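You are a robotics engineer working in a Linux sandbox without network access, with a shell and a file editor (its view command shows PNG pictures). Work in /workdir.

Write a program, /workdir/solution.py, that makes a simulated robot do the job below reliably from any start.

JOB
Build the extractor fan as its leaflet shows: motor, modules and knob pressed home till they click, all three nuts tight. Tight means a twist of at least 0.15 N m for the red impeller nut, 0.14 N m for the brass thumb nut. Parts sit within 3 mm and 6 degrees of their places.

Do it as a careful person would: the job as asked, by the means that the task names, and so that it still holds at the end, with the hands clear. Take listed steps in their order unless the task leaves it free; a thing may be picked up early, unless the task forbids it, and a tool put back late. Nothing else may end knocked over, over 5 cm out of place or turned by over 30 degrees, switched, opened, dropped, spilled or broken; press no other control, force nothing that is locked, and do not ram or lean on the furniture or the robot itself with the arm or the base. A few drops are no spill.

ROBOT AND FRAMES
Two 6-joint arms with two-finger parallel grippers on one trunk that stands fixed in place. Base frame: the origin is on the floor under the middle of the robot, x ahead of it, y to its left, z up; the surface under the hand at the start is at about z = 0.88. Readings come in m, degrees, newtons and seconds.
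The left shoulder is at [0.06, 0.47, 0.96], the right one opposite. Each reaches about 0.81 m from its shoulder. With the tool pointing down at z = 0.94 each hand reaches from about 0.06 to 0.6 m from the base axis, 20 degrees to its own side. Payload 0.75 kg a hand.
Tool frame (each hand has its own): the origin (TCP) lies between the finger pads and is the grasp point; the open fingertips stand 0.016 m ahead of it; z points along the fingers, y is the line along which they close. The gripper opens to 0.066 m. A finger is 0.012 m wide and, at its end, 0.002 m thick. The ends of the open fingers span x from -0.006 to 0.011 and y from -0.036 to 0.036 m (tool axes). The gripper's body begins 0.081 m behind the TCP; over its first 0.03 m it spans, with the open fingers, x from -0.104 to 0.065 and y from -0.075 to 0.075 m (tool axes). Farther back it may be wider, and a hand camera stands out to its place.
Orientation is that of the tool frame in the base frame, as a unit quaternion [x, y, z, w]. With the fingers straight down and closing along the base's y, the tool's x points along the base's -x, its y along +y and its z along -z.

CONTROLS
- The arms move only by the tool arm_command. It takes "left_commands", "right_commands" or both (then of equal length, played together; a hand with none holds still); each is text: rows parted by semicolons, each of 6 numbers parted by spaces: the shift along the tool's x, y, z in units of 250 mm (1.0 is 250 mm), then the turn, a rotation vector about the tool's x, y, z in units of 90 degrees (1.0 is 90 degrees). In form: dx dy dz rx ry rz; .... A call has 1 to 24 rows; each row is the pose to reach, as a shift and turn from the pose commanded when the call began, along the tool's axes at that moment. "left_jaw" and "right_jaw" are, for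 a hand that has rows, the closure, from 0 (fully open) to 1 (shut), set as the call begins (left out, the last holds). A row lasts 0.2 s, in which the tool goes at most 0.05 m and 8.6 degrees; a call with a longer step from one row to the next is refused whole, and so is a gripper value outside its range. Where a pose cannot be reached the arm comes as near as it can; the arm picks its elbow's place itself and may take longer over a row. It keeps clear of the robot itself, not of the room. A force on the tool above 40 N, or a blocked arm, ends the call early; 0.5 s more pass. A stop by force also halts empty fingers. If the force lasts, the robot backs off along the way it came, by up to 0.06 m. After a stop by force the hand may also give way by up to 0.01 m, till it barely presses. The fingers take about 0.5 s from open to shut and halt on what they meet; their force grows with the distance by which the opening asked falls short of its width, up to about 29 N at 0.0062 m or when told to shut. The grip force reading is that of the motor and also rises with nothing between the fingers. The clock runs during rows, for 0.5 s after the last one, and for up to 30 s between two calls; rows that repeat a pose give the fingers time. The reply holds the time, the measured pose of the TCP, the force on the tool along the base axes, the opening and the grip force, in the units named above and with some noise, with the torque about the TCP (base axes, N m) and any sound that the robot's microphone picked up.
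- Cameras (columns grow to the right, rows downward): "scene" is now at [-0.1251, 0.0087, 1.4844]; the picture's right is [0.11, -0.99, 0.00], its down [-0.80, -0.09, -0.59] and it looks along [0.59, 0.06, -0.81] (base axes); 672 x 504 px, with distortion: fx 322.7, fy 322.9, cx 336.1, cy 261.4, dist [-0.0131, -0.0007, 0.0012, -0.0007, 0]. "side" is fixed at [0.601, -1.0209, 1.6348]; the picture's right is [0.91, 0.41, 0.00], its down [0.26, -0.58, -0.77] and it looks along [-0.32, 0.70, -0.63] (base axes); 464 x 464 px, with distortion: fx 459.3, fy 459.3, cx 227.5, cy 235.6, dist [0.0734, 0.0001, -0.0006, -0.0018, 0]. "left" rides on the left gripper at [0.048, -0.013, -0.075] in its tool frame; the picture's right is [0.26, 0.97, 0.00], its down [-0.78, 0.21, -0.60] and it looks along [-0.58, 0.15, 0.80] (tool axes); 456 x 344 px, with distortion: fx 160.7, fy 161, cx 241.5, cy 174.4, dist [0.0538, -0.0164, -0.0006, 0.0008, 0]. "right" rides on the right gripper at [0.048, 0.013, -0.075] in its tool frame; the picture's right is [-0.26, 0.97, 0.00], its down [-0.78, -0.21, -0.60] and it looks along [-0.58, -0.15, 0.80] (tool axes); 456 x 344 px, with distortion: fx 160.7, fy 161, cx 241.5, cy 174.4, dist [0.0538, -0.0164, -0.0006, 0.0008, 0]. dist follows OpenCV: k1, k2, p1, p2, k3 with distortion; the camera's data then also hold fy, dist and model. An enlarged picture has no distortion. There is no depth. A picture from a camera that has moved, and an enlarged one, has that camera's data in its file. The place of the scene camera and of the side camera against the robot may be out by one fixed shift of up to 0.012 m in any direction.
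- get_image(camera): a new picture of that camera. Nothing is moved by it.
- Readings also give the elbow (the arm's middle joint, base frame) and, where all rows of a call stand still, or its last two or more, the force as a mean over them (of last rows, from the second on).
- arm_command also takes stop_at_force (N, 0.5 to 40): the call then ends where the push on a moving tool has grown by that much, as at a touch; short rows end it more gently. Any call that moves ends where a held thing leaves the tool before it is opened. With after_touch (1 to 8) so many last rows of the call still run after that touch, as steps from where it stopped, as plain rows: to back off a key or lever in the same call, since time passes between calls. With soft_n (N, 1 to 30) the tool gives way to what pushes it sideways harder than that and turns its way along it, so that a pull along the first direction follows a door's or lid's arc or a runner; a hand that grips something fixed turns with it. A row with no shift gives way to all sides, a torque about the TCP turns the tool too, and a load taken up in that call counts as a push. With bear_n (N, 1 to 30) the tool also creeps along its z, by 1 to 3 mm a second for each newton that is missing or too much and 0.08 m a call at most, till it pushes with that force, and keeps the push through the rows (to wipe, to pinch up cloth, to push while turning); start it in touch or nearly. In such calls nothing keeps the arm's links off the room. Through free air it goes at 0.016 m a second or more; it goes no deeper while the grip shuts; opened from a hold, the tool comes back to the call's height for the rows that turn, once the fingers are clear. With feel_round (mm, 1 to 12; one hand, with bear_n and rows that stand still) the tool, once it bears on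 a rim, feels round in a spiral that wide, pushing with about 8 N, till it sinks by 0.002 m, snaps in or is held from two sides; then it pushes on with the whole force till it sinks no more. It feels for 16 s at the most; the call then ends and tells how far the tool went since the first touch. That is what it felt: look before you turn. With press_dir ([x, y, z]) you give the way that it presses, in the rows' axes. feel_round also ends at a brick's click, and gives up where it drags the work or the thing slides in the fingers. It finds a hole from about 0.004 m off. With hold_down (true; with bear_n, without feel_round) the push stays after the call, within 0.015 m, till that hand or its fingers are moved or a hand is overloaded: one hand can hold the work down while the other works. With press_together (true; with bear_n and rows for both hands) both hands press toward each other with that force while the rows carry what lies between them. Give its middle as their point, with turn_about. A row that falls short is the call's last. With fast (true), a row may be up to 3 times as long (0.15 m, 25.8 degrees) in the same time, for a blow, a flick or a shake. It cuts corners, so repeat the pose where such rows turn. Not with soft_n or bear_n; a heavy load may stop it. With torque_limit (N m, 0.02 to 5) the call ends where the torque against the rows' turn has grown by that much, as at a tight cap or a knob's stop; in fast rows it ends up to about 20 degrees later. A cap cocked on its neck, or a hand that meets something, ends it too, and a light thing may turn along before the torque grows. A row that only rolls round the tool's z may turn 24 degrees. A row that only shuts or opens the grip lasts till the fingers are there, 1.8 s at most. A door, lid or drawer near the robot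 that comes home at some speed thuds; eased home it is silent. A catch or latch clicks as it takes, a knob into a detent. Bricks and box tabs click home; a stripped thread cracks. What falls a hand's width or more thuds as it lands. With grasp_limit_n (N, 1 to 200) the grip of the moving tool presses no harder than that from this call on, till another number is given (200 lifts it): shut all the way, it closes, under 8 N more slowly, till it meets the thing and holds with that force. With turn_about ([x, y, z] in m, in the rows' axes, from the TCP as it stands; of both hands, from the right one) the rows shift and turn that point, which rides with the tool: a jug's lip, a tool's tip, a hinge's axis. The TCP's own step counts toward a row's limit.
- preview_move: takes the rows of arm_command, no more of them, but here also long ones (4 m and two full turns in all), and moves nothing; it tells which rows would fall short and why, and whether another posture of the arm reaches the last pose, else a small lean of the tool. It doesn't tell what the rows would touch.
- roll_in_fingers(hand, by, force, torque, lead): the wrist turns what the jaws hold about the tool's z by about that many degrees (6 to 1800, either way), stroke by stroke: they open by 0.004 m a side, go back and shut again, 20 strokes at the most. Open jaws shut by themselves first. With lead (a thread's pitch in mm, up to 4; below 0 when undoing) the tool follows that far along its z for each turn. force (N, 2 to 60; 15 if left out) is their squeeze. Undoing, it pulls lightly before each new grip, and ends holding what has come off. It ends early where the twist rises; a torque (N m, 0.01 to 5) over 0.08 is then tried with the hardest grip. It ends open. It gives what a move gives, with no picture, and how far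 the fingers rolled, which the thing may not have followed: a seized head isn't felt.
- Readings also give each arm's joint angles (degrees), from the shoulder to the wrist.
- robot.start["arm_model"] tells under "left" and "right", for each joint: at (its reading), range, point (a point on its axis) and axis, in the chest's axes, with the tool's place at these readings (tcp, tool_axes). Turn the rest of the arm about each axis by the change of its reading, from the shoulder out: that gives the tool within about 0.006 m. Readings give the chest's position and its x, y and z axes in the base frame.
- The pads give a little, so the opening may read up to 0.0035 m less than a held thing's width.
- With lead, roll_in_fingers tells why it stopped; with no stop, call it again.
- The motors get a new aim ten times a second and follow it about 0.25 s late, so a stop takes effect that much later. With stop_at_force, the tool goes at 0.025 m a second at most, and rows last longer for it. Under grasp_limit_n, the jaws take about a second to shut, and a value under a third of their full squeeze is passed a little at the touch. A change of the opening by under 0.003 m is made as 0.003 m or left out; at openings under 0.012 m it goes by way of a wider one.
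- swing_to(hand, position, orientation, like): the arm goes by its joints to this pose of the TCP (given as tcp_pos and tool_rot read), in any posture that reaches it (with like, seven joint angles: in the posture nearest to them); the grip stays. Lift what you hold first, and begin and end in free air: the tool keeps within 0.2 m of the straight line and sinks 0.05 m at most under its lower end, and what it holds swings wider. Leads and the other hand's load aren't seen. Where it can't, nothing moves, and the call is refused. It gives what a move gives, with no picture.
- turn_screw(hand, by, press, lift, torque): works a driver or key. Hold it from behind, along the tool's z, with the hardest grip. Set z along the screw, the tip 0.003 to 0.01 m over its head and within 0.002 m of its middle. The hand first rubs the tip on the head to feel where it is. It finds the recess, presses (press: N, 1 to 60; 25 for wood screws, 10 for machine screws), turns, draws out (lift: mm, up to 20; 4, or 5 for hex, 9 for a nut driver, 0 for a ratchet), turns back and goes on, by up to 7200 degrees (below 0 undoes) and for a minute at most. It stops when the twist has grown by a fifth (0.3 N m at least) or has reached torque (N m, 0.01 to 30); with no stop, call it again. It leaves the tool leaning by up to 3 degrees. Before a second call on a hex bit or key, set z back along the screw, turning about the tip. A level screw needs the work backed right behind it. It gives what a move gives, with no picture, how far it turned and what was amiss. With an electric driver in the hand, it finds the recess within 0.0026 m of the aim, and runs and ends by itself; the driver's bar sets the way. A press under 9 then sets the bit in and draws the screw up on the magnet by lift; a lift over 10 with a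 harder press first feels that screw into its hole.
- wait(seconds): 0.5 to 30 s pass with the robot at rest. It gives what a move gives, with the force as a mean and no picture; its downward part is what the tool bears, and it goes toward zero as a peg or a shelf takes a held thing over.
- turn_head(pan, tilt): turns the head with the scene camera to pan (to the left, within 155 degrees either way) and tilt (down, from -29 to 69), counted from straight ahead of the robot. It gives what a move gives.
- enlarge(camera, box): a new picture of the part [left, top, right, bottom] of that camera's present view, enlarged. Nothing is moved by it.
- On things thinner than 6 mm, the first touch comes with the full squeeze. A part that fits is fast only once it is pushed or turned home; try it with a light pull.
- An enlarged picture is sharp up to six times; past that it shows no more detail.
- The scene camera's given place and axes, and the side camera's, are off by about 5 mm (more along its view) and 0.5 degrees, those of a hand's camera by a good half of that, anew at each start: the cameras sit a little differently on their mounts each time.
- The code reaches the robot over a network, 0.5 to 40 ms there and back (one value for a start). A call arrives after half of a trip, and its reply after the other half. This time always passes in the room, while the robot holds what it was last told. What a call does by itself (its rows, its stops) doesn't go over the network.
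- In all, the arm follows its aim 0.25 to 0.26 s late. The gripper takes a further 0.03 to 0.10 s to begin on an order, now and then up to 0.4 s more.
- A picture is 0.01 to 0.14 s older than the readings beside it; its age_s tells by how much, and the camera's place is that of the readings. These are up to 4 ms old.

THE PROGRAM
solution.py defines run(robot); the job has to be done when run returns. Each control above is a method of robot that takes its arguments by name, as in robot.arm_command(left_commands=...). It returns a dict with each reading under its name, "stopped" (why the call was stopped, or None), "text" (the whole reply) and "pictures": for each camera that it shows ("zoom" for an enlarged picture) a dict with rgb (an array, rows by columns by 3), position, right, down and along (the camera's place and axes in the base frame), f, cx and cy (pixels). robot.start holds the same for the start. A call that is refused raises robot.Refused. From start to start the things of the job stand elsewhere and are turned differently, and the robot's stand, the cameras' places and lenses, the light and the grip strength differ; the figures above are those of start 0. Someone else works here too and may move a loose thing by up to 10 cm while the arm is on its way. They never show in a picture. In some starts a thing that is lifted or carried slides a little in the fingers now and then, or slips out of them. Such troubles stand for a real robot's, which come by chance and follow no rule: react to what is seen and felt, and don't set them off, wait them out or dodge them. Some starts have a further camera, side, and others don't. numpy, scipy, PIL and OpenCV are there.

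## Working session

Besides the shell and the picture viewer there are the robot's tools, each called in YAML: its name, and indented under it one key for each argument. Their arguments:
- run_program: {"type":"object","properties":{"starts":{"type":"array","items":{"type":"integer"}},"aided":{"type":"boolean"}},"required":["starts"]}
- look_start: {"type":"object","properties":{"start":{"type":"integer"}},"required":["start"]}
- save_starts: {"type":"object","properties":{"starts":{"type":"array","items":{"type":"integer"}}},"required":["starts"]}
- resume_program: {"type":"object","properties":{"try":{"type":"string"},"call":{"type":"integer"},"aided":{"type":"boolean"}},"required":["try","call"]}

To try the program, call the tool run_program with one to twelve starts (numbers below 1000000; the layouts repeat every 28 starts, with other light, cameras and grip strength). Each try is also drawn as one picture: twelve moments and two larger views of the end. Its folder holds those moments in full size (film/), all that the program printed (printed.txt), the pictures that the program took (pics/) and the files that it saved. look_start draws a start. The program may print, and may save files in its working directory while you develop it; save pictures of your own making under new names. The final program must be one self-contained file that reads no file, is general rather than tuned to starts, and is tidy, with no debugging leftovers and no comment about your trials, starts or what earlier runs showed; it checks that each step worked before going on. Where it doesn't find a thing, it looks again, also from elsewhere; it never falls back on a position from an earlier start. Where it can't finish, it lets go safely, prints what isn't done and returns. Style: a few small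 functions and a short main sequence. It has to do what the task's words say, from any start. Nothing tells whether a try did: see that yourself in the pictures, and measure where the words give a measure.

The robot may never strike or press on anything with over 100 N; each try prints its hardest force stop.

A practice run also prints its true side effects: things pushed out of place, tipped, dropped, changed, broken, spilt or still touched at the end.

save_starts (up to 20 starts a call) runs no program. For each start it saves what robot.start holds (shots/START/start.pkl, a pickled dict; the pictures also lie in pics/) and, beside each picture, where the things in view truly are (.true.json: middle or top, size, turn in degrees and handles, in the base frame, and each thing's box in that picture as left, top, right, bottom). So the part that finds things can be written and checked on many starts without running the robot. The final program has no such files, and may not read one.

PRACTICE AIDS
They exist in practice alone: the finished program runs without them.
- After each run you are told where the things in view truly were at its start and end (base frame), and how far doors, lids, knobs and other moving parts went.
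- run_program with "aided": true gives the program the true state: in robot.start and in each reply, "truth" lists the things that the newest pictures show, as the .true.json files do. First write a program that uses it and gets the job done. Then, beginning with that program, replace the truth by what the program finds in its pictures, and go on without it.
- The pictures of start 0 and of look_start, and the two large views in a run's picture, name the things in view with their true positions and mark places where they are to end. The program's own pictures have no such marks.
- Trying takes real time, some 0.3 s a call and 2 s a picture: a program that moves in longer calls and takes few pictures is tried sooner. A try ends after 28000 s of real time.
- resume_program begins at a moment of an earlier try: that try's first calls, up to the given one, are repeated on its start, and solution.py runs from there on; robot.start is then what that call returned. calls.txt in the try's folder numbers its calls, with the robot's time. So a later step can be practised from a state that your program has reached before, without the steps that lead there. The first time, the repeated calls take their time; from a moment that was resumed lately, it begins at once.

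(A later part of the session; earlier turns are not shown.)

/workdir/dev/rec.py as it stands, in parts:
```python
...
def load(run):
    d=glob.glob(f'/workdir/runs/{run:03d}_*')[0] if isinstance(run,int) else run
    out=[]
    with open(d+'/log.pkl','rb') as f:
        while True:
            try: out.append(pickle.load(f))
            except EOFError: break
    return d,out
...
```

```bash
cd /workdir && cat src/d_view.py src/e_kin.py
```

```text
# ---------------------------------------------------------------- pictures and fitting

class View:
    """A picture, the pose of its camera, and the (shape, pose) pairs that may hide things in it."""

    def __init__(self, picture, camera=None, screens=()):
        axes = np.column_stack([picture["right"], picture["down"], picture["along"]])
        self.given = pose(Rotation.from_matrix(axes).as_matrix(), picture["position"])
        self.camera = self.given if camera is None else camera
        self.screens = list(screens)
        self.f = np.array([picture["f"], picture.get("fy", picture["f"])])
        self.centre = np.array([picture["cx"], picture["cy"]])
        self.dist = np.asarray(picture.get("dist", np.zeros(5)), float)
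        self.rgb = cv2.GaussianBlur(picture["rgb"].astype(np.float32), (0, 0), 0.7)
        self.size = np.array(self.rgb.shape[1::-1])
        self.dx = cv2.Scharr(self.rgb, -1, 1, 0) / 32
        self.dy = cv2.Scharr(self.rgb, -1, 0, 1) / 32
        self.grain = max(float(np.median(norm(self.dx, axis=2))), 0.5)
        self._fields = {}

    @property
    def eye(self):
        return self.camera[:3, 3]

    def project(self, points):
        q = (points - self.eye) @ self.camera[:3, :3]
        xy = q[..., :2] / np.maximum(q[..., 2:], 0.005)
        if self.dist.any():
            k1, k2, p1, p2, _ = self.dist
            x, y = xy[..., 0], xy[..., 1]
            r2 = np.minimum(x * x + y * y, 4.0)
            xy = xy * (1 + k1 * r2 + k2 * r2 * r2)[..., None] + np.stack(
                [2 * p1 * x * y + p2 * (r2 + 2 * x * x), p1 * (r2 + 2 * y * y) + 2 * p2 * x * y], -1)
        return xy * self.f + self.centre

    def rays(self, pixels):
        matrix = np.array([[self.f[0], 0, self.centre[0]], [0, self.f[1], self.centre[1]], [0, 0, 1]])
        xy = cv2.undistortPoints(np.reshape(pixels, (-1, 1, 2)).astype(float), matrix, self.dist)[:, 0]
        return np.column_stack([xy, np.ones(len(xy))]) @ self.camera[:3, :3].T

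    def ground(self, pixels, z):
        """Where the rays through these pixels meet the level plane at height z."""
        d = self.rays(pixels)
        return self.eye + d * (z - self.eye[2]) / np.minimum(d[:, 2:], -1e-3)

    def scale(self, point):
        """Pixels a metre at that point."""
        return self.f[0] / max((point - self.eye) @ self.camera[:3, 2], 0.02)

    def shows(self, points, others=(), margin=3):
        uv = self.project(points)
        seen = ((uv > margin) & (uv < self.size - 1 - margin)).all(1)
        seen &= (points - self.eye) @ self.camera[:3, 2] > 0.01
        for shape, T, grow in [(s, T, 1.5 * MM) for s, T in self.screens] + [(s, T, -0.05 * MM) for s, T in others]:
            if seen.any():
                back = inv(T)
                seen[seen] = ~shape.cuts(apply(back, points[seen]), apply(back, self.eye), grow)
        return seen

    def outline(self, shape, T, others=()):
        """The visible edge points of a shape and their directions, in the shape's frame."""
        rows = shape.edges_from(apply(inv(T), self.eye))
        rows = rows[self.shows(apply(T, rows[:, :3] + 0.15 * MM * rows[:, 6:]), [(shape, T), *others])]
        return rows[:, :3], rows[:, 3:6]

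    def trace(self, points, along, T):
        """Pixels and normals of edge points."""
        uv = self.project(apply(T, points))
        tangent = unit(self.project(apply(T, points + 0.1 * MM * along)) - uv)
        return uv, tangent[:, ::-1] * [-1, 1]

    def field(self, blur):
        """The direction of the edges at each pixel, as cosine and sine of the doubled angle."""
        if blur not in self._fields:
            xx, yy, xy = ((a * b).sum(2) for a, b in ((self.dx, self.dx), (self.dy, self.dy), (self.dx, self.dy)))
            power = xx + yy
            level = power + cv2.GaussianBlur(power, (0, 0), 2.0) + (2.5 * self.grain) ** 2
            field = 1.5 * np.dstack([xx - yy, 2 * xy]) / level[..., None]
            self._fields[blur] = cv2.GaussianBlur(field, (0, 0), blur) * np.sqrt(1 + blur * blur / 2)
        return self._fields[blur]

    def agreement(self, uv, normals, blur):
        """How well the picture's edges at these pixels run the way that the normals say."""
        field = sample(self.field(blur), uv)
        nx, ny = normals[..., 0], normals[..., 1]
        return field[..., 0] * (nx * nx - ny * ny) + field[..., 1] * 2 * nx * ny

    def nearest_edges(self, uv, normals, reach):
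        """For each edge point, the distance along its normal to an edge in the picture, and a weight."""
        steps = np.arange(-np.ceil(reach) - 1, np.ceil(reach) + 1.1, 0.5)
        line = uv[:, None] + steps[:, None] * normals[:, None]
        side = normals[:, None, ::-1] * [-1, 1]
        dx, dy = (sum(sample(g, line + k * side) for k in (-1.2, 0, 1.2)) / 3 for g in (self.dx, self.dy))
        nx, ny = normals[:, None, :1], normals[:, None, 1:]
        across, along = norm(dx * nx + dy * ny, axis=2), norm(dx * ny - dy * nx, axis=2)
        left, mid, right = across[:, :-2], across[:, 1:-1], across[:, 2:]
        strength = mid ** 2 / (mid ** 2 + (2.5 * self.grain) ** 2 + (0.3 * across.max(1, keepdims=True)) ** 2)
        strength *= (mid > left) & (mid >= right) & (along[:, 1:-1] < 0.6 * mid)
        best = (strength * np.exp(-(steps[1:-1] / reach) ** 2)).argmax(1)
        a, b, c, weight = (v[np.arange(len(uv)), best] for v in (left, mid, right, strength))
        return steps[1:-1][best] + np.clip(0.25 * (a - c) / np.minimum(a - 2 * b + c, -1e-6), -0.5, 0.5), weight


def sample(image, uv):
    flat = uv.reshape(-1, 2).astype(np.float32)
    grid = np.resize(flat, (len(flat) // 512 + 1, 512, 2))
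    values = cv2.remap(image, grid, None, cv2.INTER_LINEAR).reshape(len(grid) * 512, -1)
    return values[:len(flat)].reshape(*uv.shape[:-1], -1)


def leeway(turn, move, axes=None):
    """The spread of a pose: degrees about and millimetres along three axes."""
    axes = np.eye(3) if axes is None else axes[:3, :3]
    spread = np.zeros((6, 6))
    spread[:3, :3], spread[3:, 3:] = axes * turn, axes * move * MM
    return spread


def nudged(T, pivot, twist):
    return shift(twist[3:]) @ turn_about(pivot, twist[:3]) @ T


def slide(view, shape, T, spread, pivot, others=(), keep=3):
    """Candidate poses from sliding the outline over the picture, as far as the spread allows."""
    points, along = view.outline(shape, T, others)
    if len(points) < 8:
        return []
    pick = np.linspace(0, len(points) - 1, min(len(points), 220)).astype(int)
    points, along = points[pick], along[pick]
    uv, normals = view.trace(points, along, T)
    flow = np.stack([(view.trace(points, along, nudged(T, pivot, 0.1 * s))[0] - uv) * 10 for s in spread.T], -1)
    common = flow.mean(0)
    rest = np.linalg.svd((flow - common).reshape(-1, flow.shape[2]) / np.sqrt(len(uv)), full_matrices=False)
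    cover = common @ common.T + 0.25 * np.eye(2)
    step = max(round(np.sqrt(cover.diagonal().max()) / 5), round(rest.S[1] / 2), 1)
    du, dv = (np.arange(-n, n + 1) * step for n in np.ceil(3 * np.sqrt(cover.diagonal()) / step))
    shifts = np.stack(np.meshgrid(du, dv), -1)
    gain = common.T @ inv(cover)
    bends = np.arange(-(n := min(int(2 * rest.S[0] / step), 4)), n + 1) * 2.5 / (n + 0.5)
    bend = rest.Vh[0] - gain @ common @ rest.Vh[0]
    base = shifts @ gain.T
    found = []
    for b in bends:
        z = base + b * bend
        moved = uv + np.einsum("nij,abj->abni", flow, z)
        score = view.agreement(moved, normals, 0.6 * step + 0.4).mean(2) - 0.005 * (z * z).sum(2)
        found += [(score[k], z[k]) for k in zip(*np.nonzero(score == ndimage.maximum_filter(score, 3)))]
    found.sort(key=lambda f: -f[0])
    return [(z, 1.5 * step + 1.5) for _, z in found[:keep]]


class Fit:
    """The pose near T at which a shape's edges match those of the views best."""

    def __init__(self, views, shape, T, spread, pivot=None, others=(), start=None, reach=3.0):
        pivot = apply(T, shape.corners.mean(0)) if pivot is None else pivot
        z = np.zeros(spread.shape[1]) if start is None else start.copy()
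        self.score, self.count, self.information = 0.0, 0, np.eye(len(z))
        for r in (reach, 0.7 * reach, 0.4 * reach + 1, 2.0, 1.5):
            self.T = nudged(T, pivot, spread @ z)
            terms = [self._terms(v, shape, spread, pivot + (spread @ z)[3:], others, r) for v in views]
            J, gap, weight = (np.concatenate(t) for t in zip(*terms))
            if len(gap) < 8:
                return
            step = np.zeros(len(z))
            for width in (r, r / 2, r / 3):
                w = weight / (1 + ((gap - J @ step) / width) ** 2) ** 2 / max(r / 2, 1) ** 2
                self.information = J.T @ (J * w[:, None]) + np.eye(len(z))
                step = np.linalg.solve(self.information, J.T @ (w * gap) - z)
            z += step
        self.T, self.z, self.count = nudged(T, pivot, spread @ z), z, len(gap)
        self.score = float((weight * np.exp(-((gap - J @ step) / 1.2) ** 2)).mean())

    def _terms(self, view, shape, spread, pivot, others, reach):
        points, along = view.outline(shape, self.T, others)
        if not len(points):
            return np.zeros((0, spread.shape[1])), np.zeros(0), np.zeros(0)
        uv, normals = view.trace(points, along, self.T)
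        world = apply(self.T, points)
        slope = np.stack([((view.project(world + 1e-5 * e) - uv) * normals).sum(1) * 1e5 for e in (X, Y, Z)], 1)
        J = np.hstack([np.radians(np.cross(world - pivot, slope)), slope]) @ spread
        return (J, *view.nearest_edges(uv, normals, reach))


def register(views, shape, T, spread, pivot=None, others=(), keep=3):
    """Like Fit, but from farther off."""
    pivot = apply(T, shape.corners.mean(0)) if pivot is None else pivot
    starts = slide(views[0], shape, T, spread, pivot, others, keep) or [(None, 3.0)]
    return max((Fit(views, shape, T, spread, pivot, others, z, r) for z, r in starts), key=lambda f: f.score)


# ---------------------------------------------------------------- arm kinematics

TOOL_AXES = np.array([[0.0, 0, 1], [0, 1, 0], [-1, 0, 0]])
DOWN = np.diag([-1.0, 1, -1])
SPRINGS = np.array([1.0, 1.0, 1.0, 1.0, 1.0, 1.0])


class Chain:
    """The six joints of an arm: waist, shoulder, elbow, forearm roll, wrist pitch and wrist roll."""

    LOW = np.array([-170, -80, 32, -120, 14, -168])
    HIGH = np.array([170, 62, 160, 120, 122, 168])

    def __init__(self, model, chest):
        points = np.array(model["point"]) + chest
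        self.shoulder = points[1]
        self.upper = norm(points[3] - points[1])
        self.fore = norm(points[5] - points[3])
        self.hand = norm(np.array(model["tcp"]) + chest - points[5])
        self.crook = 90 - np.degrees(np.arcsin((points[3] - points[1])[2] / self.upper)) - model["at"][1]

    def frames(self, q):
        """A point on each joint's axis, the axes, and the pose of the tool."""
        links = (0 * X, self.upper * rot(self.crook * Y) @ Z, self.fore * X, 0 * X, self.hand * X, 0 * X)
        turn, at, points, axes = np.eye(3), self.shoulder, [], []
        for axis, value, link in zip((Z, Y, Y, X, Y, X), q - [0, 0, 90, 0, 0, 0], links):
            points.append(at)
            axes.append(turn @ axis)
            turn = turn @ rot(axis * value)
            at = at + turn @ link
        return np.array(points), np.array(axes), pose(turn @ TOOL_AXES, at)

    def tool(self, q):
        return self.frames(q)[2]

    def jacobian(self, q, point=None):
        """Degrees of turn and metres of travel at the point, for a degree of each joint."""
        points, axes, T = self.frames(q)
        point = T[:3, 3] if point is None else point
        return np.hstack([axes, np.radians(np.cross(axes, point - points))]).T

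    def joints(self, T):
        """The joint angles for one pose or a stack of poses; out of reach, the arm is stretched."""
        w = T[..., :3, 3] - self.hand * T[..., :3, 2] - self.shoulder
        waist, span = np.arctan2(w[..., 1], w[..., 0]), norm(w, axis=-1)
        rise = np.arcsin(w[..., 2] / span)
        a, b = self.upper, self.fore
        upper = rise + np.arccos(np.clip((a * a + span ** 2 - b * b) / (2 * a * span), -1, 1))
        fore = rise - np.arccos(np.clip((b * b + span ** 2 - a * a) / (2 * b * span), -1, 1))
        c, s, cf, sf = np.cos(waist), np.sin(waist), np.cos(fore), np.sin(fore)
        back = np.stack([c * cf, s * cf, sf, -s, c, 0 * c, -c * sf, -s * sf, cf], -1).reshape(*c.shape, 3, 3)
        m = back @ T[..., :3, :3] @ TOOL_AXES.T
        q = np.degrees(np.stack([
            waist, np.pi / 2 - upper, upper - fore, np.arctan2(m[..., 1, 0], -m[..., 2, 0]),
            np.arccos(m[..., 0, 0].clip(-1, 1)), np.arctan2(m[..., 0, 1], m[..., 0, 2])], -1))
        return q + np.array([0, -1, 1, 0, 0, 0]) * self.crook

    def margin(self, T):
        """Degrees by which the joints stay inside their useful range."""
        q = self.joints(T)
        return np.minimum(q - self.LOW, self.HIGH - q).min(-1)
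```

```bash
cd /workdir && cat dev/env.py dev/build.py dev/rec.py dev/vis.py dev/bundle.py dev/b1.py; cat solution.py
```

```text
import sys; sys.path.insert(0,'/workdir/dev')
import build; build.load()
from fan import *
import fan
from rec import *; from vis import *
import time
np.set_printoptions(suppress=True,precision=2,linewidth=160)
import glob,sys
def build():
    s=''.join(open(f).read() for f in sorted(glob.glob('/workdir/src/*.py'))).rstrip()+'\n'
    return s
def load():
    import types,os
    path='/workdir/dev/fan.py'; s=build()
    if not os.path.exists(path) or open(path).read()!=s: open(path,'w').write(s)
if __name__=='__main__': load()
"""Development recorder: logs each call and reply (no pixels) to log.pkl."""
import pickle, time, sys, os, json, glob
import numpy as np
class Rec:
    def __init__(s, robot):
        s._r=robot; s.start=robot.start; s.Refused=robot.Refused; s.n=0; s._f=open('log.pkl','wb'); s._t0=time.time()
        s._dump('start',{},robot.start)
    def _dump(s,name,kw,r):
        q={k:v for k,v in r.items() if k!='pictures'}
        q['pictures']={c:{k:v for k,v in p.items() if k!='rgb'} for c,p in r.get('pictures',{}).items()}
        pickle.dump((s.n,name,kw,q,time.time()-s._t0),s._f); s._f.flush()
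    def __getattr__(s,name):
        def call(**kw):
            s.n+=1
            try: r=getattr(s._r,name)(**kw)
            except s.Refused as e:
                s._dump(name,kw,{'refused':str(e)}); raise
            s._dump(name,kw,r); return r
        return call
def load(run):
    d=glob.glob(f'/workdir/runs/{run:03d}_*')[0] if isinstance(run,int) else run
    out=[]
    with open(d+'/log.pkl','rb') as f:
        while True:
            try: out.append(pickle.load(f))
            except EOFError: break
    return d,out
def picture(path):
    from PIL import Image
    p=json.load(open(path[:-4]+'.json'))
    p={k:(np.array(v) if isinstance(v,list) else v) for k,v in p.items()}
    p['rgb']=np.array(Image.open(path).convert('RGB'))
    return p
def shots(run):
    """[(call, file, last readings, reply)] of all pictures a run took."""
    d,log=load(run)
    files=sorted((f for f in glob.glob(d+'/pics/*.png') if int(os.path.basename(f).split('_')[0])>0),key=lambda f:int(os.path.basename(f).split('_')[0]))
    calls=[];last=None
    for n,name,kw,r,t in log:
        if 'clock' in r: last=r
        if n>0 and r.get('pictures'): calls.append((n,last,r,kw))
    files=files[len(files)-len(calls):]
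    return [(n,f,last,r,kw) for (n,last,r,kw),f in zip(calls,files)]
import cv2, numpy as np
def draw(view,items,scale=2,crop=None,others=()):
    im=cv2.resize(np.clip(view.rgb*1.25,0,255).astype(np.uint8),None,fx=scale,fy=scale,interpolation=cv2.INTER_CUBIC)
    for k,(shape,T) in enumerate(items):
        p,a=view.outline(shape,T,[i for j,i in enumerate(items) if j!=k]+list(others))
        if not len(p): continue
        uv,n=view.trace(p,a,T)
        for u in uv:
            cv2.circle(im,tuple(((u+.5)*scale*16-8).astype(int)),12,[(255,0,0),(0,255,0),(0,255,255),(255,0,255),(255,255,0)][k%5],-1,cv2.LINE_AA,4)
    if crop is not None:
        x0,y0,x1,y1=[max(int(c*scale),0) for c in crop]; im=im[y0:y1,x0:x1]
    return im
def sheet(ims,cols=3,out='/tmp/m.png',labels=None):
    h=max(i.shape[0] for i in ims);w=max(i.shape[1] for i in ims);cols=min(cols,len(ims))
    W=np.zeros((h*((len(ims)+cols-1)//cols),w*cols,3),np.uint8)
    for k,i in enumerate(ims):
        i=np.ascontiguousarray(i)
        if labels: cv2.putText(i,str(labels[k]),(3,14),0,.45,(255,255,0),1,cv2.LINE_AA)
        W[h*(k//cols):h*(k//cols)+i.shape[0],w*(k%cols):w*(k%cols)+i.shape[1]]=i
    cv2.imwrite(out,W[...,::-1])
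from fan import *
def bundle(make,P,obs,fixed=(),iters=4,reach=2.5,sig=2.0):
    """obs: list of dict(views=[..],T=,spread=,others=()). Refines params P (dict)."""
    P=dict(P);P0=dict(P);keys=[k for k in P if k not in fixed]
    for it in range(iters):
        S=make(**P);e=1e-3
        Sp=[make(**{**P,k:P[k]+e}) for k in keys]
        A=np.eye(len(keys))/sig**2*4;b=np.array([P0[k]-P[k] for k in keys])/sig**2*4;sc=[];rs=[]
        for o in obs:
            F=Fit(o['views'],S,o['T'],o['spread'],others=o.get('others',()),reach=reach);o['T']=T=F.T;sc.append(F.score)
            piv=apply(T,S.corners.mean(0));JJ=[];KK=[];gg=[];ww=[]
            for v in o['views']:
                eye=apply(inv(T),v.eye);rows=S.edges_from(eye)
                m=v.shows(apply(T,rows[:,:3]+.15e-3*rows[:,6:]),[(S,T),*o.get('others',())])
                if m.sum()<4: continue
                uv,n=v.trace(rows[m,:3],rows[m,3:6],T);g,w=v.nearest_edges(uv,n,reach)
                W=apply(T,rows[m,:3]);sl=np.stack([((v.project(W+1e-5*a)-uv)*n).sum(1)*1e5 for a in(X,Y,Z)],1)
                J=np.hstack([np.radians(np.cross(W-piv,sl)),sl])@o['spread']
                K=[]
                for s in Sp:
                    r2=s.edges_from(eye)
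                    K.append(((apply(T,r2[m,:3])-W)*sl).sum(1)/e if len(r2)==len(rows) else np.zeros(len(W)))
                JJ.append(J);KK.append(np.array(K).T);gg.append(g);ww.append(w/(1+(g/(reach/2.5))**2)**2)
            if not JJ: continue
            J,K,g,w=map(np.concatenate,(JJ,KK,gg,ww));rs.append(np.sqrt((w*g*g).sum()/w.sum()))
            Hi=inv(J.T@(J*w[:,None])+np.eye(J.shape[1]));B=K.T@(J*w[:,None])
            A+=K.T@(K*w[:,None])-B@Hi@B.T;b+=K.T@(w*g)-B@Hi@(J.T@(w*g))
        d=np.linalg.solve(A,b)
        for k,x in zip(keys,d): P[k]+=x
    sd=np.sqrt(np.diag(inv(A)))
    print('score %.2f rms %.2f'%(np.mean(sc),np.mean(rs)),' '.join('%s=%.2f%s'%(k,P[k],'(%.1f)'%s if s>.1 else '') for k,s in zip(keys,sd)))
    return P
from fan import *
def read(r,h): return pose(Rotation.from_quat(r[h+'_tool_rot']).as_matrix(),r[h+'_tcp_pos'])
def tool(yaw,tilt=0,az=None):
    az=yaw if az is None else az
    return rot(-tilt*toward(az+90))@rot([0,0,yaw])@DOWN
class Arm1:
    def __init__(s,robot,h):
        s.robot=robot;s.h=h;s.r=robot.start;s.C=read(s.r,h);s.k=Chain(robot.start['arm_model'][h],np.array(robot.start['chest position']));s.log=[]
    @property
    def M(s): return read(s.r,s.h)
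    def rows(s,Ts,jaw=None,**kw):
        rows=[]
        for T in Ts:
            D=inv(s.C)@T
            rows.append(' '.join('%.6f'%v for v in [*(D[:3,3]/.25),*(rotvec(D)/90)]))
        kw[s.h+'_commands']=';'.join(rows)
        if jaw is not None: kw[s.h+'_jaw']=jaw
        s.r=s.robot.arm_command(**kw); s.C=Ts[-1]
        s.log.append((s.C,{k:v for k,v in s.r.items() if k not in('pictures','truth')}))
        if s.r['stopped'] or any('reach' in k for k in s.r): print('!',s.r['stopped'],[v for k,v in s.r.items() if 'reach' in k]);s.C=s.M
        return s.r
    def move(s,T,jaw=None,step=.035,hold=0,**kw):
        q0,q1=s.k.joints(s.C),s.k.joints(T);n=1
        while True:
            Ts=[s.k.tool(q0+(q1-q0)*k/n) for k in range(n+1)]
            if all(norm(a[:3,3]-b[:3,3])<step and norm(rotvec(a@inv(b)))<8 for a,b in zip(Ts,Ts[1:])): break
            n+=1
        Ts=Ts[1:]+[Ts[-1]]*hold
        for i in range(0,len(Ts),24): s.rows(Ts[i:i+24],jaw,**kw)
        return s.r
    def az(s,p): return heading(np.array(p)-s.k.shoulder)
    def zoom(s,p,size):
        v=s.view;u=v.project(np.array(p));h=size*v.scale(np.array(p))
        b=np.clip([u[0]-h,u[1]-h*.75,u[0]+h,u[1]+h*.75],0,[456,344,456,344])
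        return s.robot.enlarge(camera=s.h,box=[int(x) for x in b])
exec(open('/workdir/dev/env.py').read())
from b1 import *
import pickle
def run(robot):
    robot=Rec(robot)
    L,R=Arm1(robot,'left'),Arm1(robot,'right')
    tr={t['name']:t for t in robot.start['truth']}
    rng=np.random.default_rng(0)
    L.move(pose(tool(-20),[0.25,0.45,1.15]))
    H=np.array(tr['fan housing']['centre'])
    for A,sg in((R,-1),(L,1)):
        # fingers
        p=H+[0,.04*sg,.085];A.move(pose(tool(A.az(p),10),p))
        for j in(0,.33,.66,1):
            A.move(A.C,jaw=j,hold=2);robot.enlarge(camera=A.h,box=[130,90,370,270]);robot.get_image(camera=A.h)
        A.move(A.C,jaw=0)
        if sg<0:
            p=np.array([.28,-.1,1.06])
            for y in(0,90,45):
                A.move(pose(tool(y,0),p));robot.enlarge(camera='scene',box=[340,60,520,270])
            A.move(pose(tool(90,60,0),p));robot.enlarge(camera='scene',box=[320,80,540,330])
            A.move(pose(tool(0,60,0),p));robot.enlarge(camera='scene',box=[320,80,540,330])
        for name in (['grey duct ring','black impeller','fan motor','red impeller nut','brass thumb nut','blue timer knob'] if sg<0 else ['blue timer module','green humidity module','fan cover','yellow capacitor']):
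            t=tr[name];c=np.array(t['centre']);top=t['foot_top_z'][1];big=max(t['size'])
            for dy,tilt in((0,15),(-60,5)):
                az=A.az(c);p=np.array([c[0],c[1],max(top+.045+.3*big*(big>.1),.96 if sg<0 else .99)])-.02*toward(az)
                if 'capac' in name: p[2]=1.01;tilt=25
                A.move(pose(tool(az+dy,tilt,az),p))
                A.view=View(robot.get_image(camera=A.h)['pictures'][A.h]);A.zoom(c,big*.8+.012)
            A.move(shift([0,0,1.04-A.C[2,3]])@A.C)
        # small steps
        for p,tilt in(([.3,.3*sg,1.02],0),([.36,.08*sg,1.03],10)):
            T=pose(tool(A.az(p),tilt),p);A.move(T);q=A.k.joints(T)
            for d in[.5,1,1.5,2,3,2.5,2,1.5,1,.5,0,-1]:
                A.move(A.k.tool(q+d*np.array([1,-1,1,1,1,1])))
        if sg<0: A.move(pose(tool(20),[0.25,-0.38,1.15]))
    pickle.dump((L.log,R.log),open('arm.pkl','wb'))
```

```bash
cd /workdir && ls runs/008_start0/pics | grep png | tr '\n' ' '; cat mont.py; python3 mont.py 2 1 start0/pics/000_scene.png start0/pics/000_side.png start0/pics/000_left.png start0/pics/000_right.png; python3 - <<'E'
import pickle
s=pickle.load(open('/workdir/shots/0/start.pkl','rb'))
print(s.keys())
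import json
print(json.dumps(json.load(open('/workdir/shots/0/pics/000_scene.true.json')))[:5000])
E
```

```text
000_left.png 000_right.png 000_scene.png 000_side.png 005_zoom.png 006_right.png 008_zoom.png 009_right.png 011_zoom.png 012_right.png 014_zoom.png 015_right.png 019_zoom.png 022_zoom.png 024_zoom.png 026_zoom.png 029_zoom.png 031_right.png 032_zoom.png 035_right.png 036_zoom.png 039_right.png 040_zoom.png 042_right.png 043_zoom.png 047_right.png 048_zoom.png 051_right.png 052_zoom.png 055_right.png 056_zoom.png 058_right.png 059_zoom.png 063_right.png 064_zoom.png 067_right.png 068_zoom.png 071_right.png 072_zoom.png 075_right.png 076_zoom.png 112_zoom.png 113_left.png 115_zoom.png 116_left.png 118_zoom.png 119_left.png 122_zoom.png 123_left.png 126_left.png 127_zoom.png 129_left.png 130_zoom.png 134_left.png 135_zoom.png 137_left.png 138_zoom.png 142_left.png 143_zoom.png 146_left.png 147_zoom.png 150_left.png 151_zoom.png 154_left.png 155_zoom.png import sys
from PIL import Image, ImageDraw
def mont(files,out='/tmp/m.png',cols=3,scale=1.0):
    ims=[Image.open(f).convert('RGB') for f in files]
    if scale!=1: ims=[m.resize((int(m.width*scale),int(m.height*scale)),Image.LANCZOS) for m in ims]
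    w=max(m.width for m in ims);h=max(m.height for m in ims)
    cols=min(cols,len(ims))
    W=Image.new('RGB',(w*cols,h*((len(ims)+cols-1)//cols)))
    for i,m in enumerate(ims):
        ImageDraw.Draw(m).text((2,2),'/'.join(files[i].split('/')[-3:]),fill=(255,255,0))
        W.paste(m,(w*(i%cols),h*(i//cols)))
    W.save(out)
if __name__=='__main__':
    mont(sys.argv[3:],cols=int(sys.argv[1]),scale=float(sys.argv[2]))
dict_keys(['stopped', 'text', 'clock', 'left_tcp_pos', 'left_tool_rot', 'left_wrist_force', 'left_moment', 'left_finger_gap', 'left_gripper_force', 'left_joint angles', 'left_elbow', 'right_tcp_pos', 'right_tool_rot', 'right_wrist_force', 'right_moment', 'right_finger_gap', 'right_gripper_force', 'right_joint angles', 'right_elbow', 'chest position', 'chest axes', 'head pan, tilt', 'pictures', 'arm_model'])
{"time_s": 0.0, "things": [{"name": "fan housing", "centre": [0.332, 0.02, 0.934], "size": [0.18, 0.13, 0.091], "yaw": -90.0, "tilt": 0, "foot_top_z": [0.889, 0.98], "box": [310, 210, 395, 279]}, {"name": "grey duct ring", "centre": [0.377, -0.155, 0.913], "size": [0.104, 0.104, 0.048], "yaw": -90.0, "tilt": 0, "foot_top_z": [0.889, 0.937], "box": [407, 213, 459, 261]}, {"name": "black impeller", "centre": [0.384, -0.284, 0.903], "size": [0.085, 0.087, 0.028], "yaw": -90.0, "tilt": 0, "foot_top_z": [0.889, 0.917], "box": [468, 229, 506, 260]}, {"name": "fan cover", "centre": [0.388, 0.356, 0.922], "size": [0.18, 0.13, 0.067], "yaw": -144.0, "tilt": 7, "foot_top_z": [0.877, 0.968], "box": [178, 183, 258, 257]}, {"name": "fan motor", "centre": [0.27, -0.125, 0.92], "size": [0.044, 0.044, 0.062], "yaw": -90.0, "tilt": 0, "foot_top_z": [0.889, 0.951], "box": [409, 262, 431, 289]}, {"name": "red impeller nut", "centre": [0.227, -0.271, 0.897], "size": [0.024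, 0.024, 0.016], "yaw": 6.0, "tilt": 0, "foot_top_z": [0.889, 0.905], "box": [485, 296, 499, 309]}, {"name": "blue timer module", "centre": [0.387, 0.155, 0.931], "size": [0.028, 0.018, 0.085], "yaw": -90.0, "tilt": 0, "foot_top_z": [0.889, 0.974], "box": [291, 203, 307, 232]}, {"name": "green humidity module", "centre": [0.223, 0.236, 0.898], "size": [0.028, 0.018, 0.043], "yaw": 152.0, "tilt": 90, "foot_top_z": [0.889, 0.907], "box": [237, 270, 261, 292]}, {"name": "yellow capacitor", "centre": [0.425, 0.004, 0.899], "size": [0.02, 0.02, 0.042], "yaw": 10.0, "tilt": 90, "foot_top_z": [0.889, 0.909], "box": [355, 215, 373, 224]}, {"name": "brass thumb nut", "centre": [0.268, -0.197, 0.895], "size": [0.022, 0.022, 0.013], "yaw": -107.0, "tilt": 0, "foot_top_z": [0.889, 0.902], "box": [448, 277, 459, 288]}, {"name": "brass thumb nut", "centre": [0.224, -0.036, 0.895], "size": [0.022, 0.022, 0.013], "yaw": 62.0, "tilt": 0, "foot_top_z": [0.889, 0.902], "box": [371, 287, 383, 299]}, {"name": "blue timer knob", "centre": [0.303, -0.245, 0.896], "size": [0.018, 0.018, 0.015], "yaw": -35.0, "tilt": 0, "foot_top_z": [0.889, 0.904], "box": [469, 266, 479, 276]}, {"name": "fan parts board", "centre": [0.332, 0.01, 0.884], "size": [0.76, 0.22, 0.009], "yaw": -90.0, "tilt": 0, "foot_top_z": [0.88, 0.889], "box": [182, 209, 540, 313]}, {"name": "tooth mug", "centre": [0.494, 0.165, 0.928], "size": [0.066, 0.063, 0.095], "yaw": 0.0, "tilt": 0, "foot_top_z": [0.88, 0.975], "box": [287, 164, 315, 208]}, {"name": "toothbrush", "centre": [0.471, -0.035, 0.888], "size": [0.186, 0.012, 0.016], "yaw": -92.0, "tilt": 0, "foot_top_z": [0.88, 0.896], "box": [344, 206, 417, 218]}, {"name": "toothbrush", "centre": [0.504, -0.025, 0.888], "size": [0.186, 0.012, 0.016], "yaw": -88.0, "tilt": 0, "foot_top_z":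 [0.88, 0.896], "box": [340, 199, 412, 207]}]}
```

View /tmp/m.png

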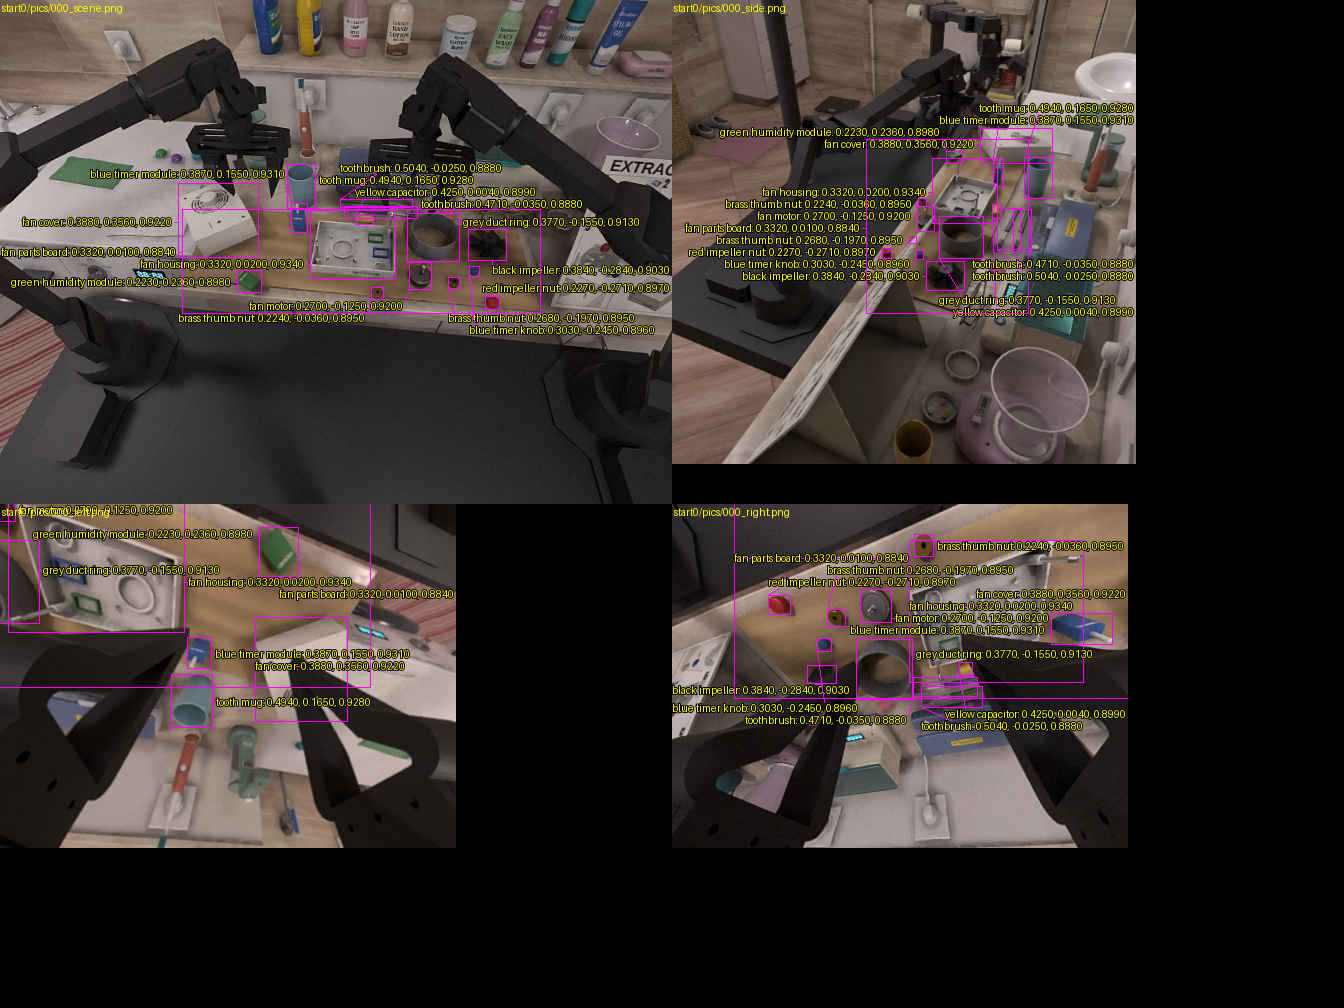

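```bash
cd /workdir/runs/008_start0/pics && python3 ../../../mont.py 4 1 032_zoom.png 036_zoom.png 040_zoom.png 043_zoom.png 048_zoom.png 052_zoom.png 056_zoom.png 059_zoom.png 064_zoom.png 068_zoom.png 072_zoom.png 076_zoom.png
```

```text
(no output)
```

View /tmp/m.png

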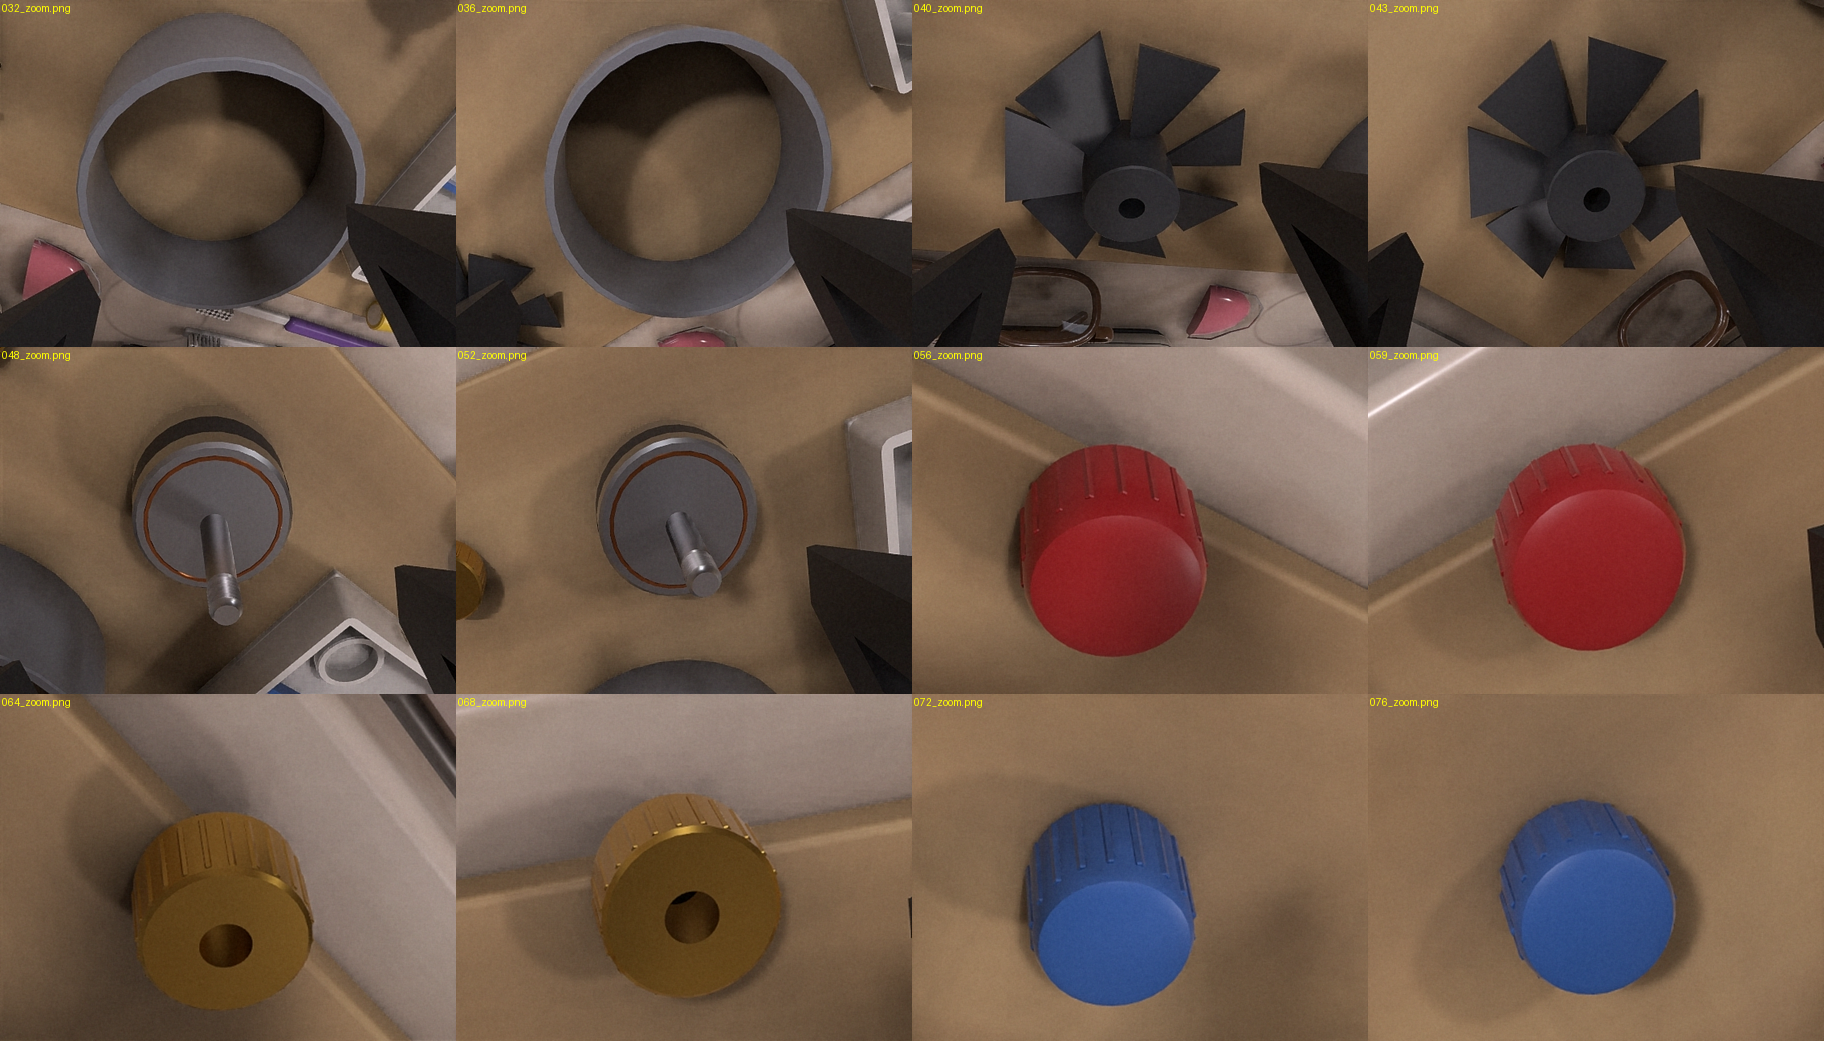

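```bash
cd /workdir/runs/008_start0/pics && python3 ../../../mont.py 4 1 127_zoom.png 130_zoom.png 135_zoom.png 138_zoom.png 143_zoom.png 147_zoom.png 151_zoom.png 155_zoom.png 005_zoom.png 008_zoom.png 011_zoom.png 014_zoom.png 006_right.png 009_right.png 012_right.png 015_right.png
```

```text
(no output)
```

View /tmp/m.png

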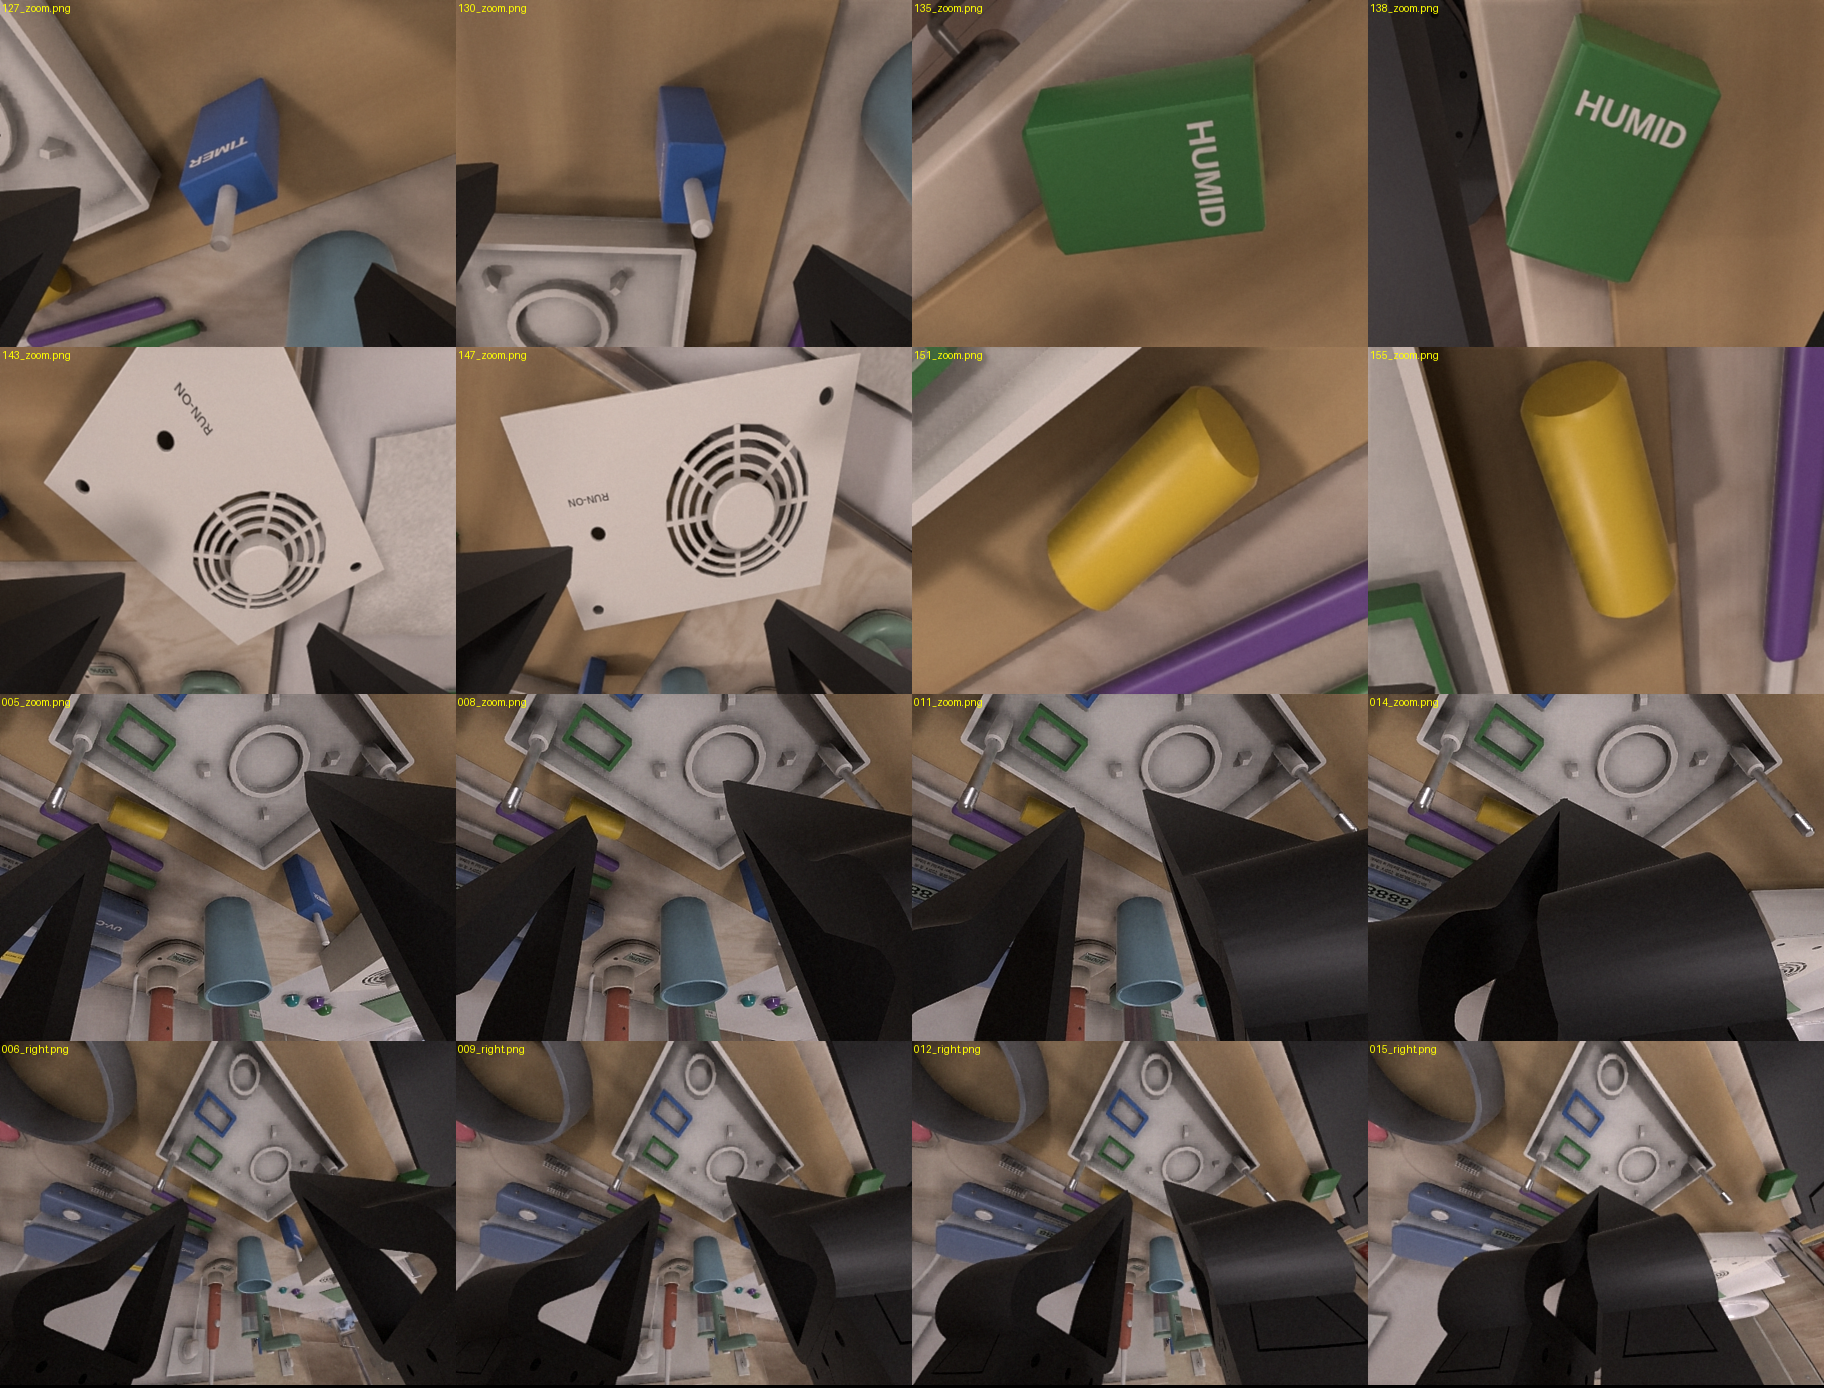

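```bash
cd /workdir/runs/008_start0/pics && python3 ../../../mont.py 3 0.9 019_zoom.png 022_zoom.png 024_zoom.png 026_zoom.png 029_zoom.png; cd /workdir; python3 - <<'E'
import json,glob,numpy as np
short={'fan housing':'H','grey duct ring':'ring','black impeller':'imp','fan cover':'cov','fan motor':'mot','red impeller nut':'red','blue timer module':'tim','green humidity module':'grn','yellow capacitor':'cap','brass thumb nut':'br','blue timer knob':'knb'}
for s in range(14):
    th={}
    for f in glob.glob(f'shots/{s}/pics/*.true.json'):
        for t in json.load(open(f))['things']:
            if t['name'] in short: th[(short[t['name']],tuple(t['centre']))]=t
    o=[]
    for (n,c),t in sorted(th.items()):
        dl,dr=np.hypot(c[0]-.06,c[1]-.47),np.hypot(c[0]-.06,c[1]+.47)
        o.append('%s(%d,%d)%s%d%s'%(n,c[0]*100,c[1]*100,'L' if dl<dr else 'R',min(dl,dr)*100,'/%d'%t['tilt'] if t['tilt']>3 else ''))
    print(s,' '.join(o))
E
```

```text
0 H(33,2)L52 br(22,-3)R46 br(26,-19)R34 cap(42,0)L59/90 cov(38,35)L34/7 grn(22,23)L28/90 imp(38,-28)R37 knb(30,-24)R33 mot(27,-12)R40 red(22,-27)R25 ring(37,-15)R44 tim(38,15)L45
1 H(33,-18)R39 br(31,-46)R25 br(41,-55)R36 cap(42,-20)R45/90 cov(37,17)L42 grn(43,-9)R53/90 imp(38,-48)R32 knb(26,-38)R22 mot(26,-44)R20/90 red(21,-37)R18/38 ring(37,-35)R33 tim(38,-4)R53
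2 H(42,4)L55 br(33,-33)R30 cap(33,31)L31/90 cov(48,34)L43/5 grn(51,-7)R60/90 imp(45,-27)R43 knb(36,-28)R36 mot(35,-10)R47/90 red(36,-21)R39 ring(47,-15)R52 tim(48,15)L53
3 H(38,-3)R54 br(36,-33)R33 br(52,-28)R49 cap(28,15)L39/90 cov(41,33)L38/8 grn(47,10)L55/90 imp(43,-33)R39 knb(26,-25)R29 mot(29,-39)R24/88 red(39,-41)R34 ring(37,-20)R41 tim(43,10)L52
4 H(45,-5)R57 br(36,-39)R31 br(36,-17)R42/37 cap(58,20)L58/90 cov(48,19)L50 grn(57,10)L63/90 imp(53,-38)R48 knb(49,-45)R43 mot(42,-22)R43 red(41,-45)R35 ring(52,-25)R51 tim(53,5)L63
5 H(33,2)L52 br(22,-21)R30 br(45,-24)R45 cap(24,0)R49/90 cov(34,35)L30 grn(46,10)L54/79 imp(38,-28)R37 knb(22,-33)R21 mot(25,-27)R27/90 red(26,-11)R40 ring(37,-15)R44 tim(38,15)L45
6 H(43,-3)R57 br(32,-8)R46 br(39,-32)R36 cap(53,6)L61/90 cov(44,29)L42 grn(43,12)L50/90 imp(48,-33)R44 knb(31,-31)R29 mot(31,-17)R39/90 red(37,-25)R37 ring(47,-20)R49 tim(48,10)L56
7 H(34,1)L53 br(21,-31)R22/34 br(30,-25)R32 cap(49,10)L56/90 cov(36,29)L34 grn(25,26)L27/90 imp(38,-28)R37 knb(47,-16)R51 mot(22,20)L31/90 red(28,-15)R38 ring(37,-15)R44 tim(38,15)L45
8 H(49,-1)R62 br(36,-25)R37/37 br(38,-29)R37 cap(60,18)L61/111 cov(51,30)L48 grn(36,23)L38/108 imp(53,-33)R49 knb(39,-41)R33 mot(61,-27)R59/90 red(38,-13)R46 ring(52,-20)R53 tim(53,10)L60
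9 H(43,-8)R53 br(31,-18)R37/41 br(56,-33)R51 cap(40,9)L50/90 cov(44,20)L46 grn(32,-1)R52/90 imp(44,-41)R38 knb(37,-29)R35 mot(37,-24)R38/90 red(32,-36)R28 ring(47,-25)R46 tim(48,5)L59
10 H(33,2)L52 br(27,-30)R26 br(29,-18)R36 cap(42,29)L40/90 cov(33,28)L32 grn(43,-2)R57/90 imp(38,-28)R37 knb(21,-4)R45 mot(22,-14)R36/90 red(46,-19)R48/24 ring(37,-15)R44 tim(38,15)L45
11 H(48,-3)R60 br(36,-34)R32 br(40,-26)R40 cap(38,7)L51/90 cov(53,30)L50/4 grn(40,17)L45/90 imp(50,-34)R46 knb(36,-12)R45/90 mot(36,-6)R50/90 ring(52,-20)R53 tim(53,10)L60
12 H(33,2)L52 br(22,-22)R29 br(28,-23)R32 cap(22,7)L42/90 cov(36,28)L35 grn(47,10)L54/90 imp(37,-32)R34 knb(22,-30)R23 mot(26,-15)R37/90 red(21,-15)R34/31 ring(37,-15)R44 tim(38,15)L45
13 H(33,2)L52 br(21,-25)R26/36 br(22,-20)R31 cap(25,19)L34/90 cov(37,33)L34 grn(23,1)L49/90 imp(38,-28)R37 knb(30,-31)R29 mot(23,-14)R36/90 red(27,-23)R31 ring(39,-13)R46 tim(38,15)L45
```

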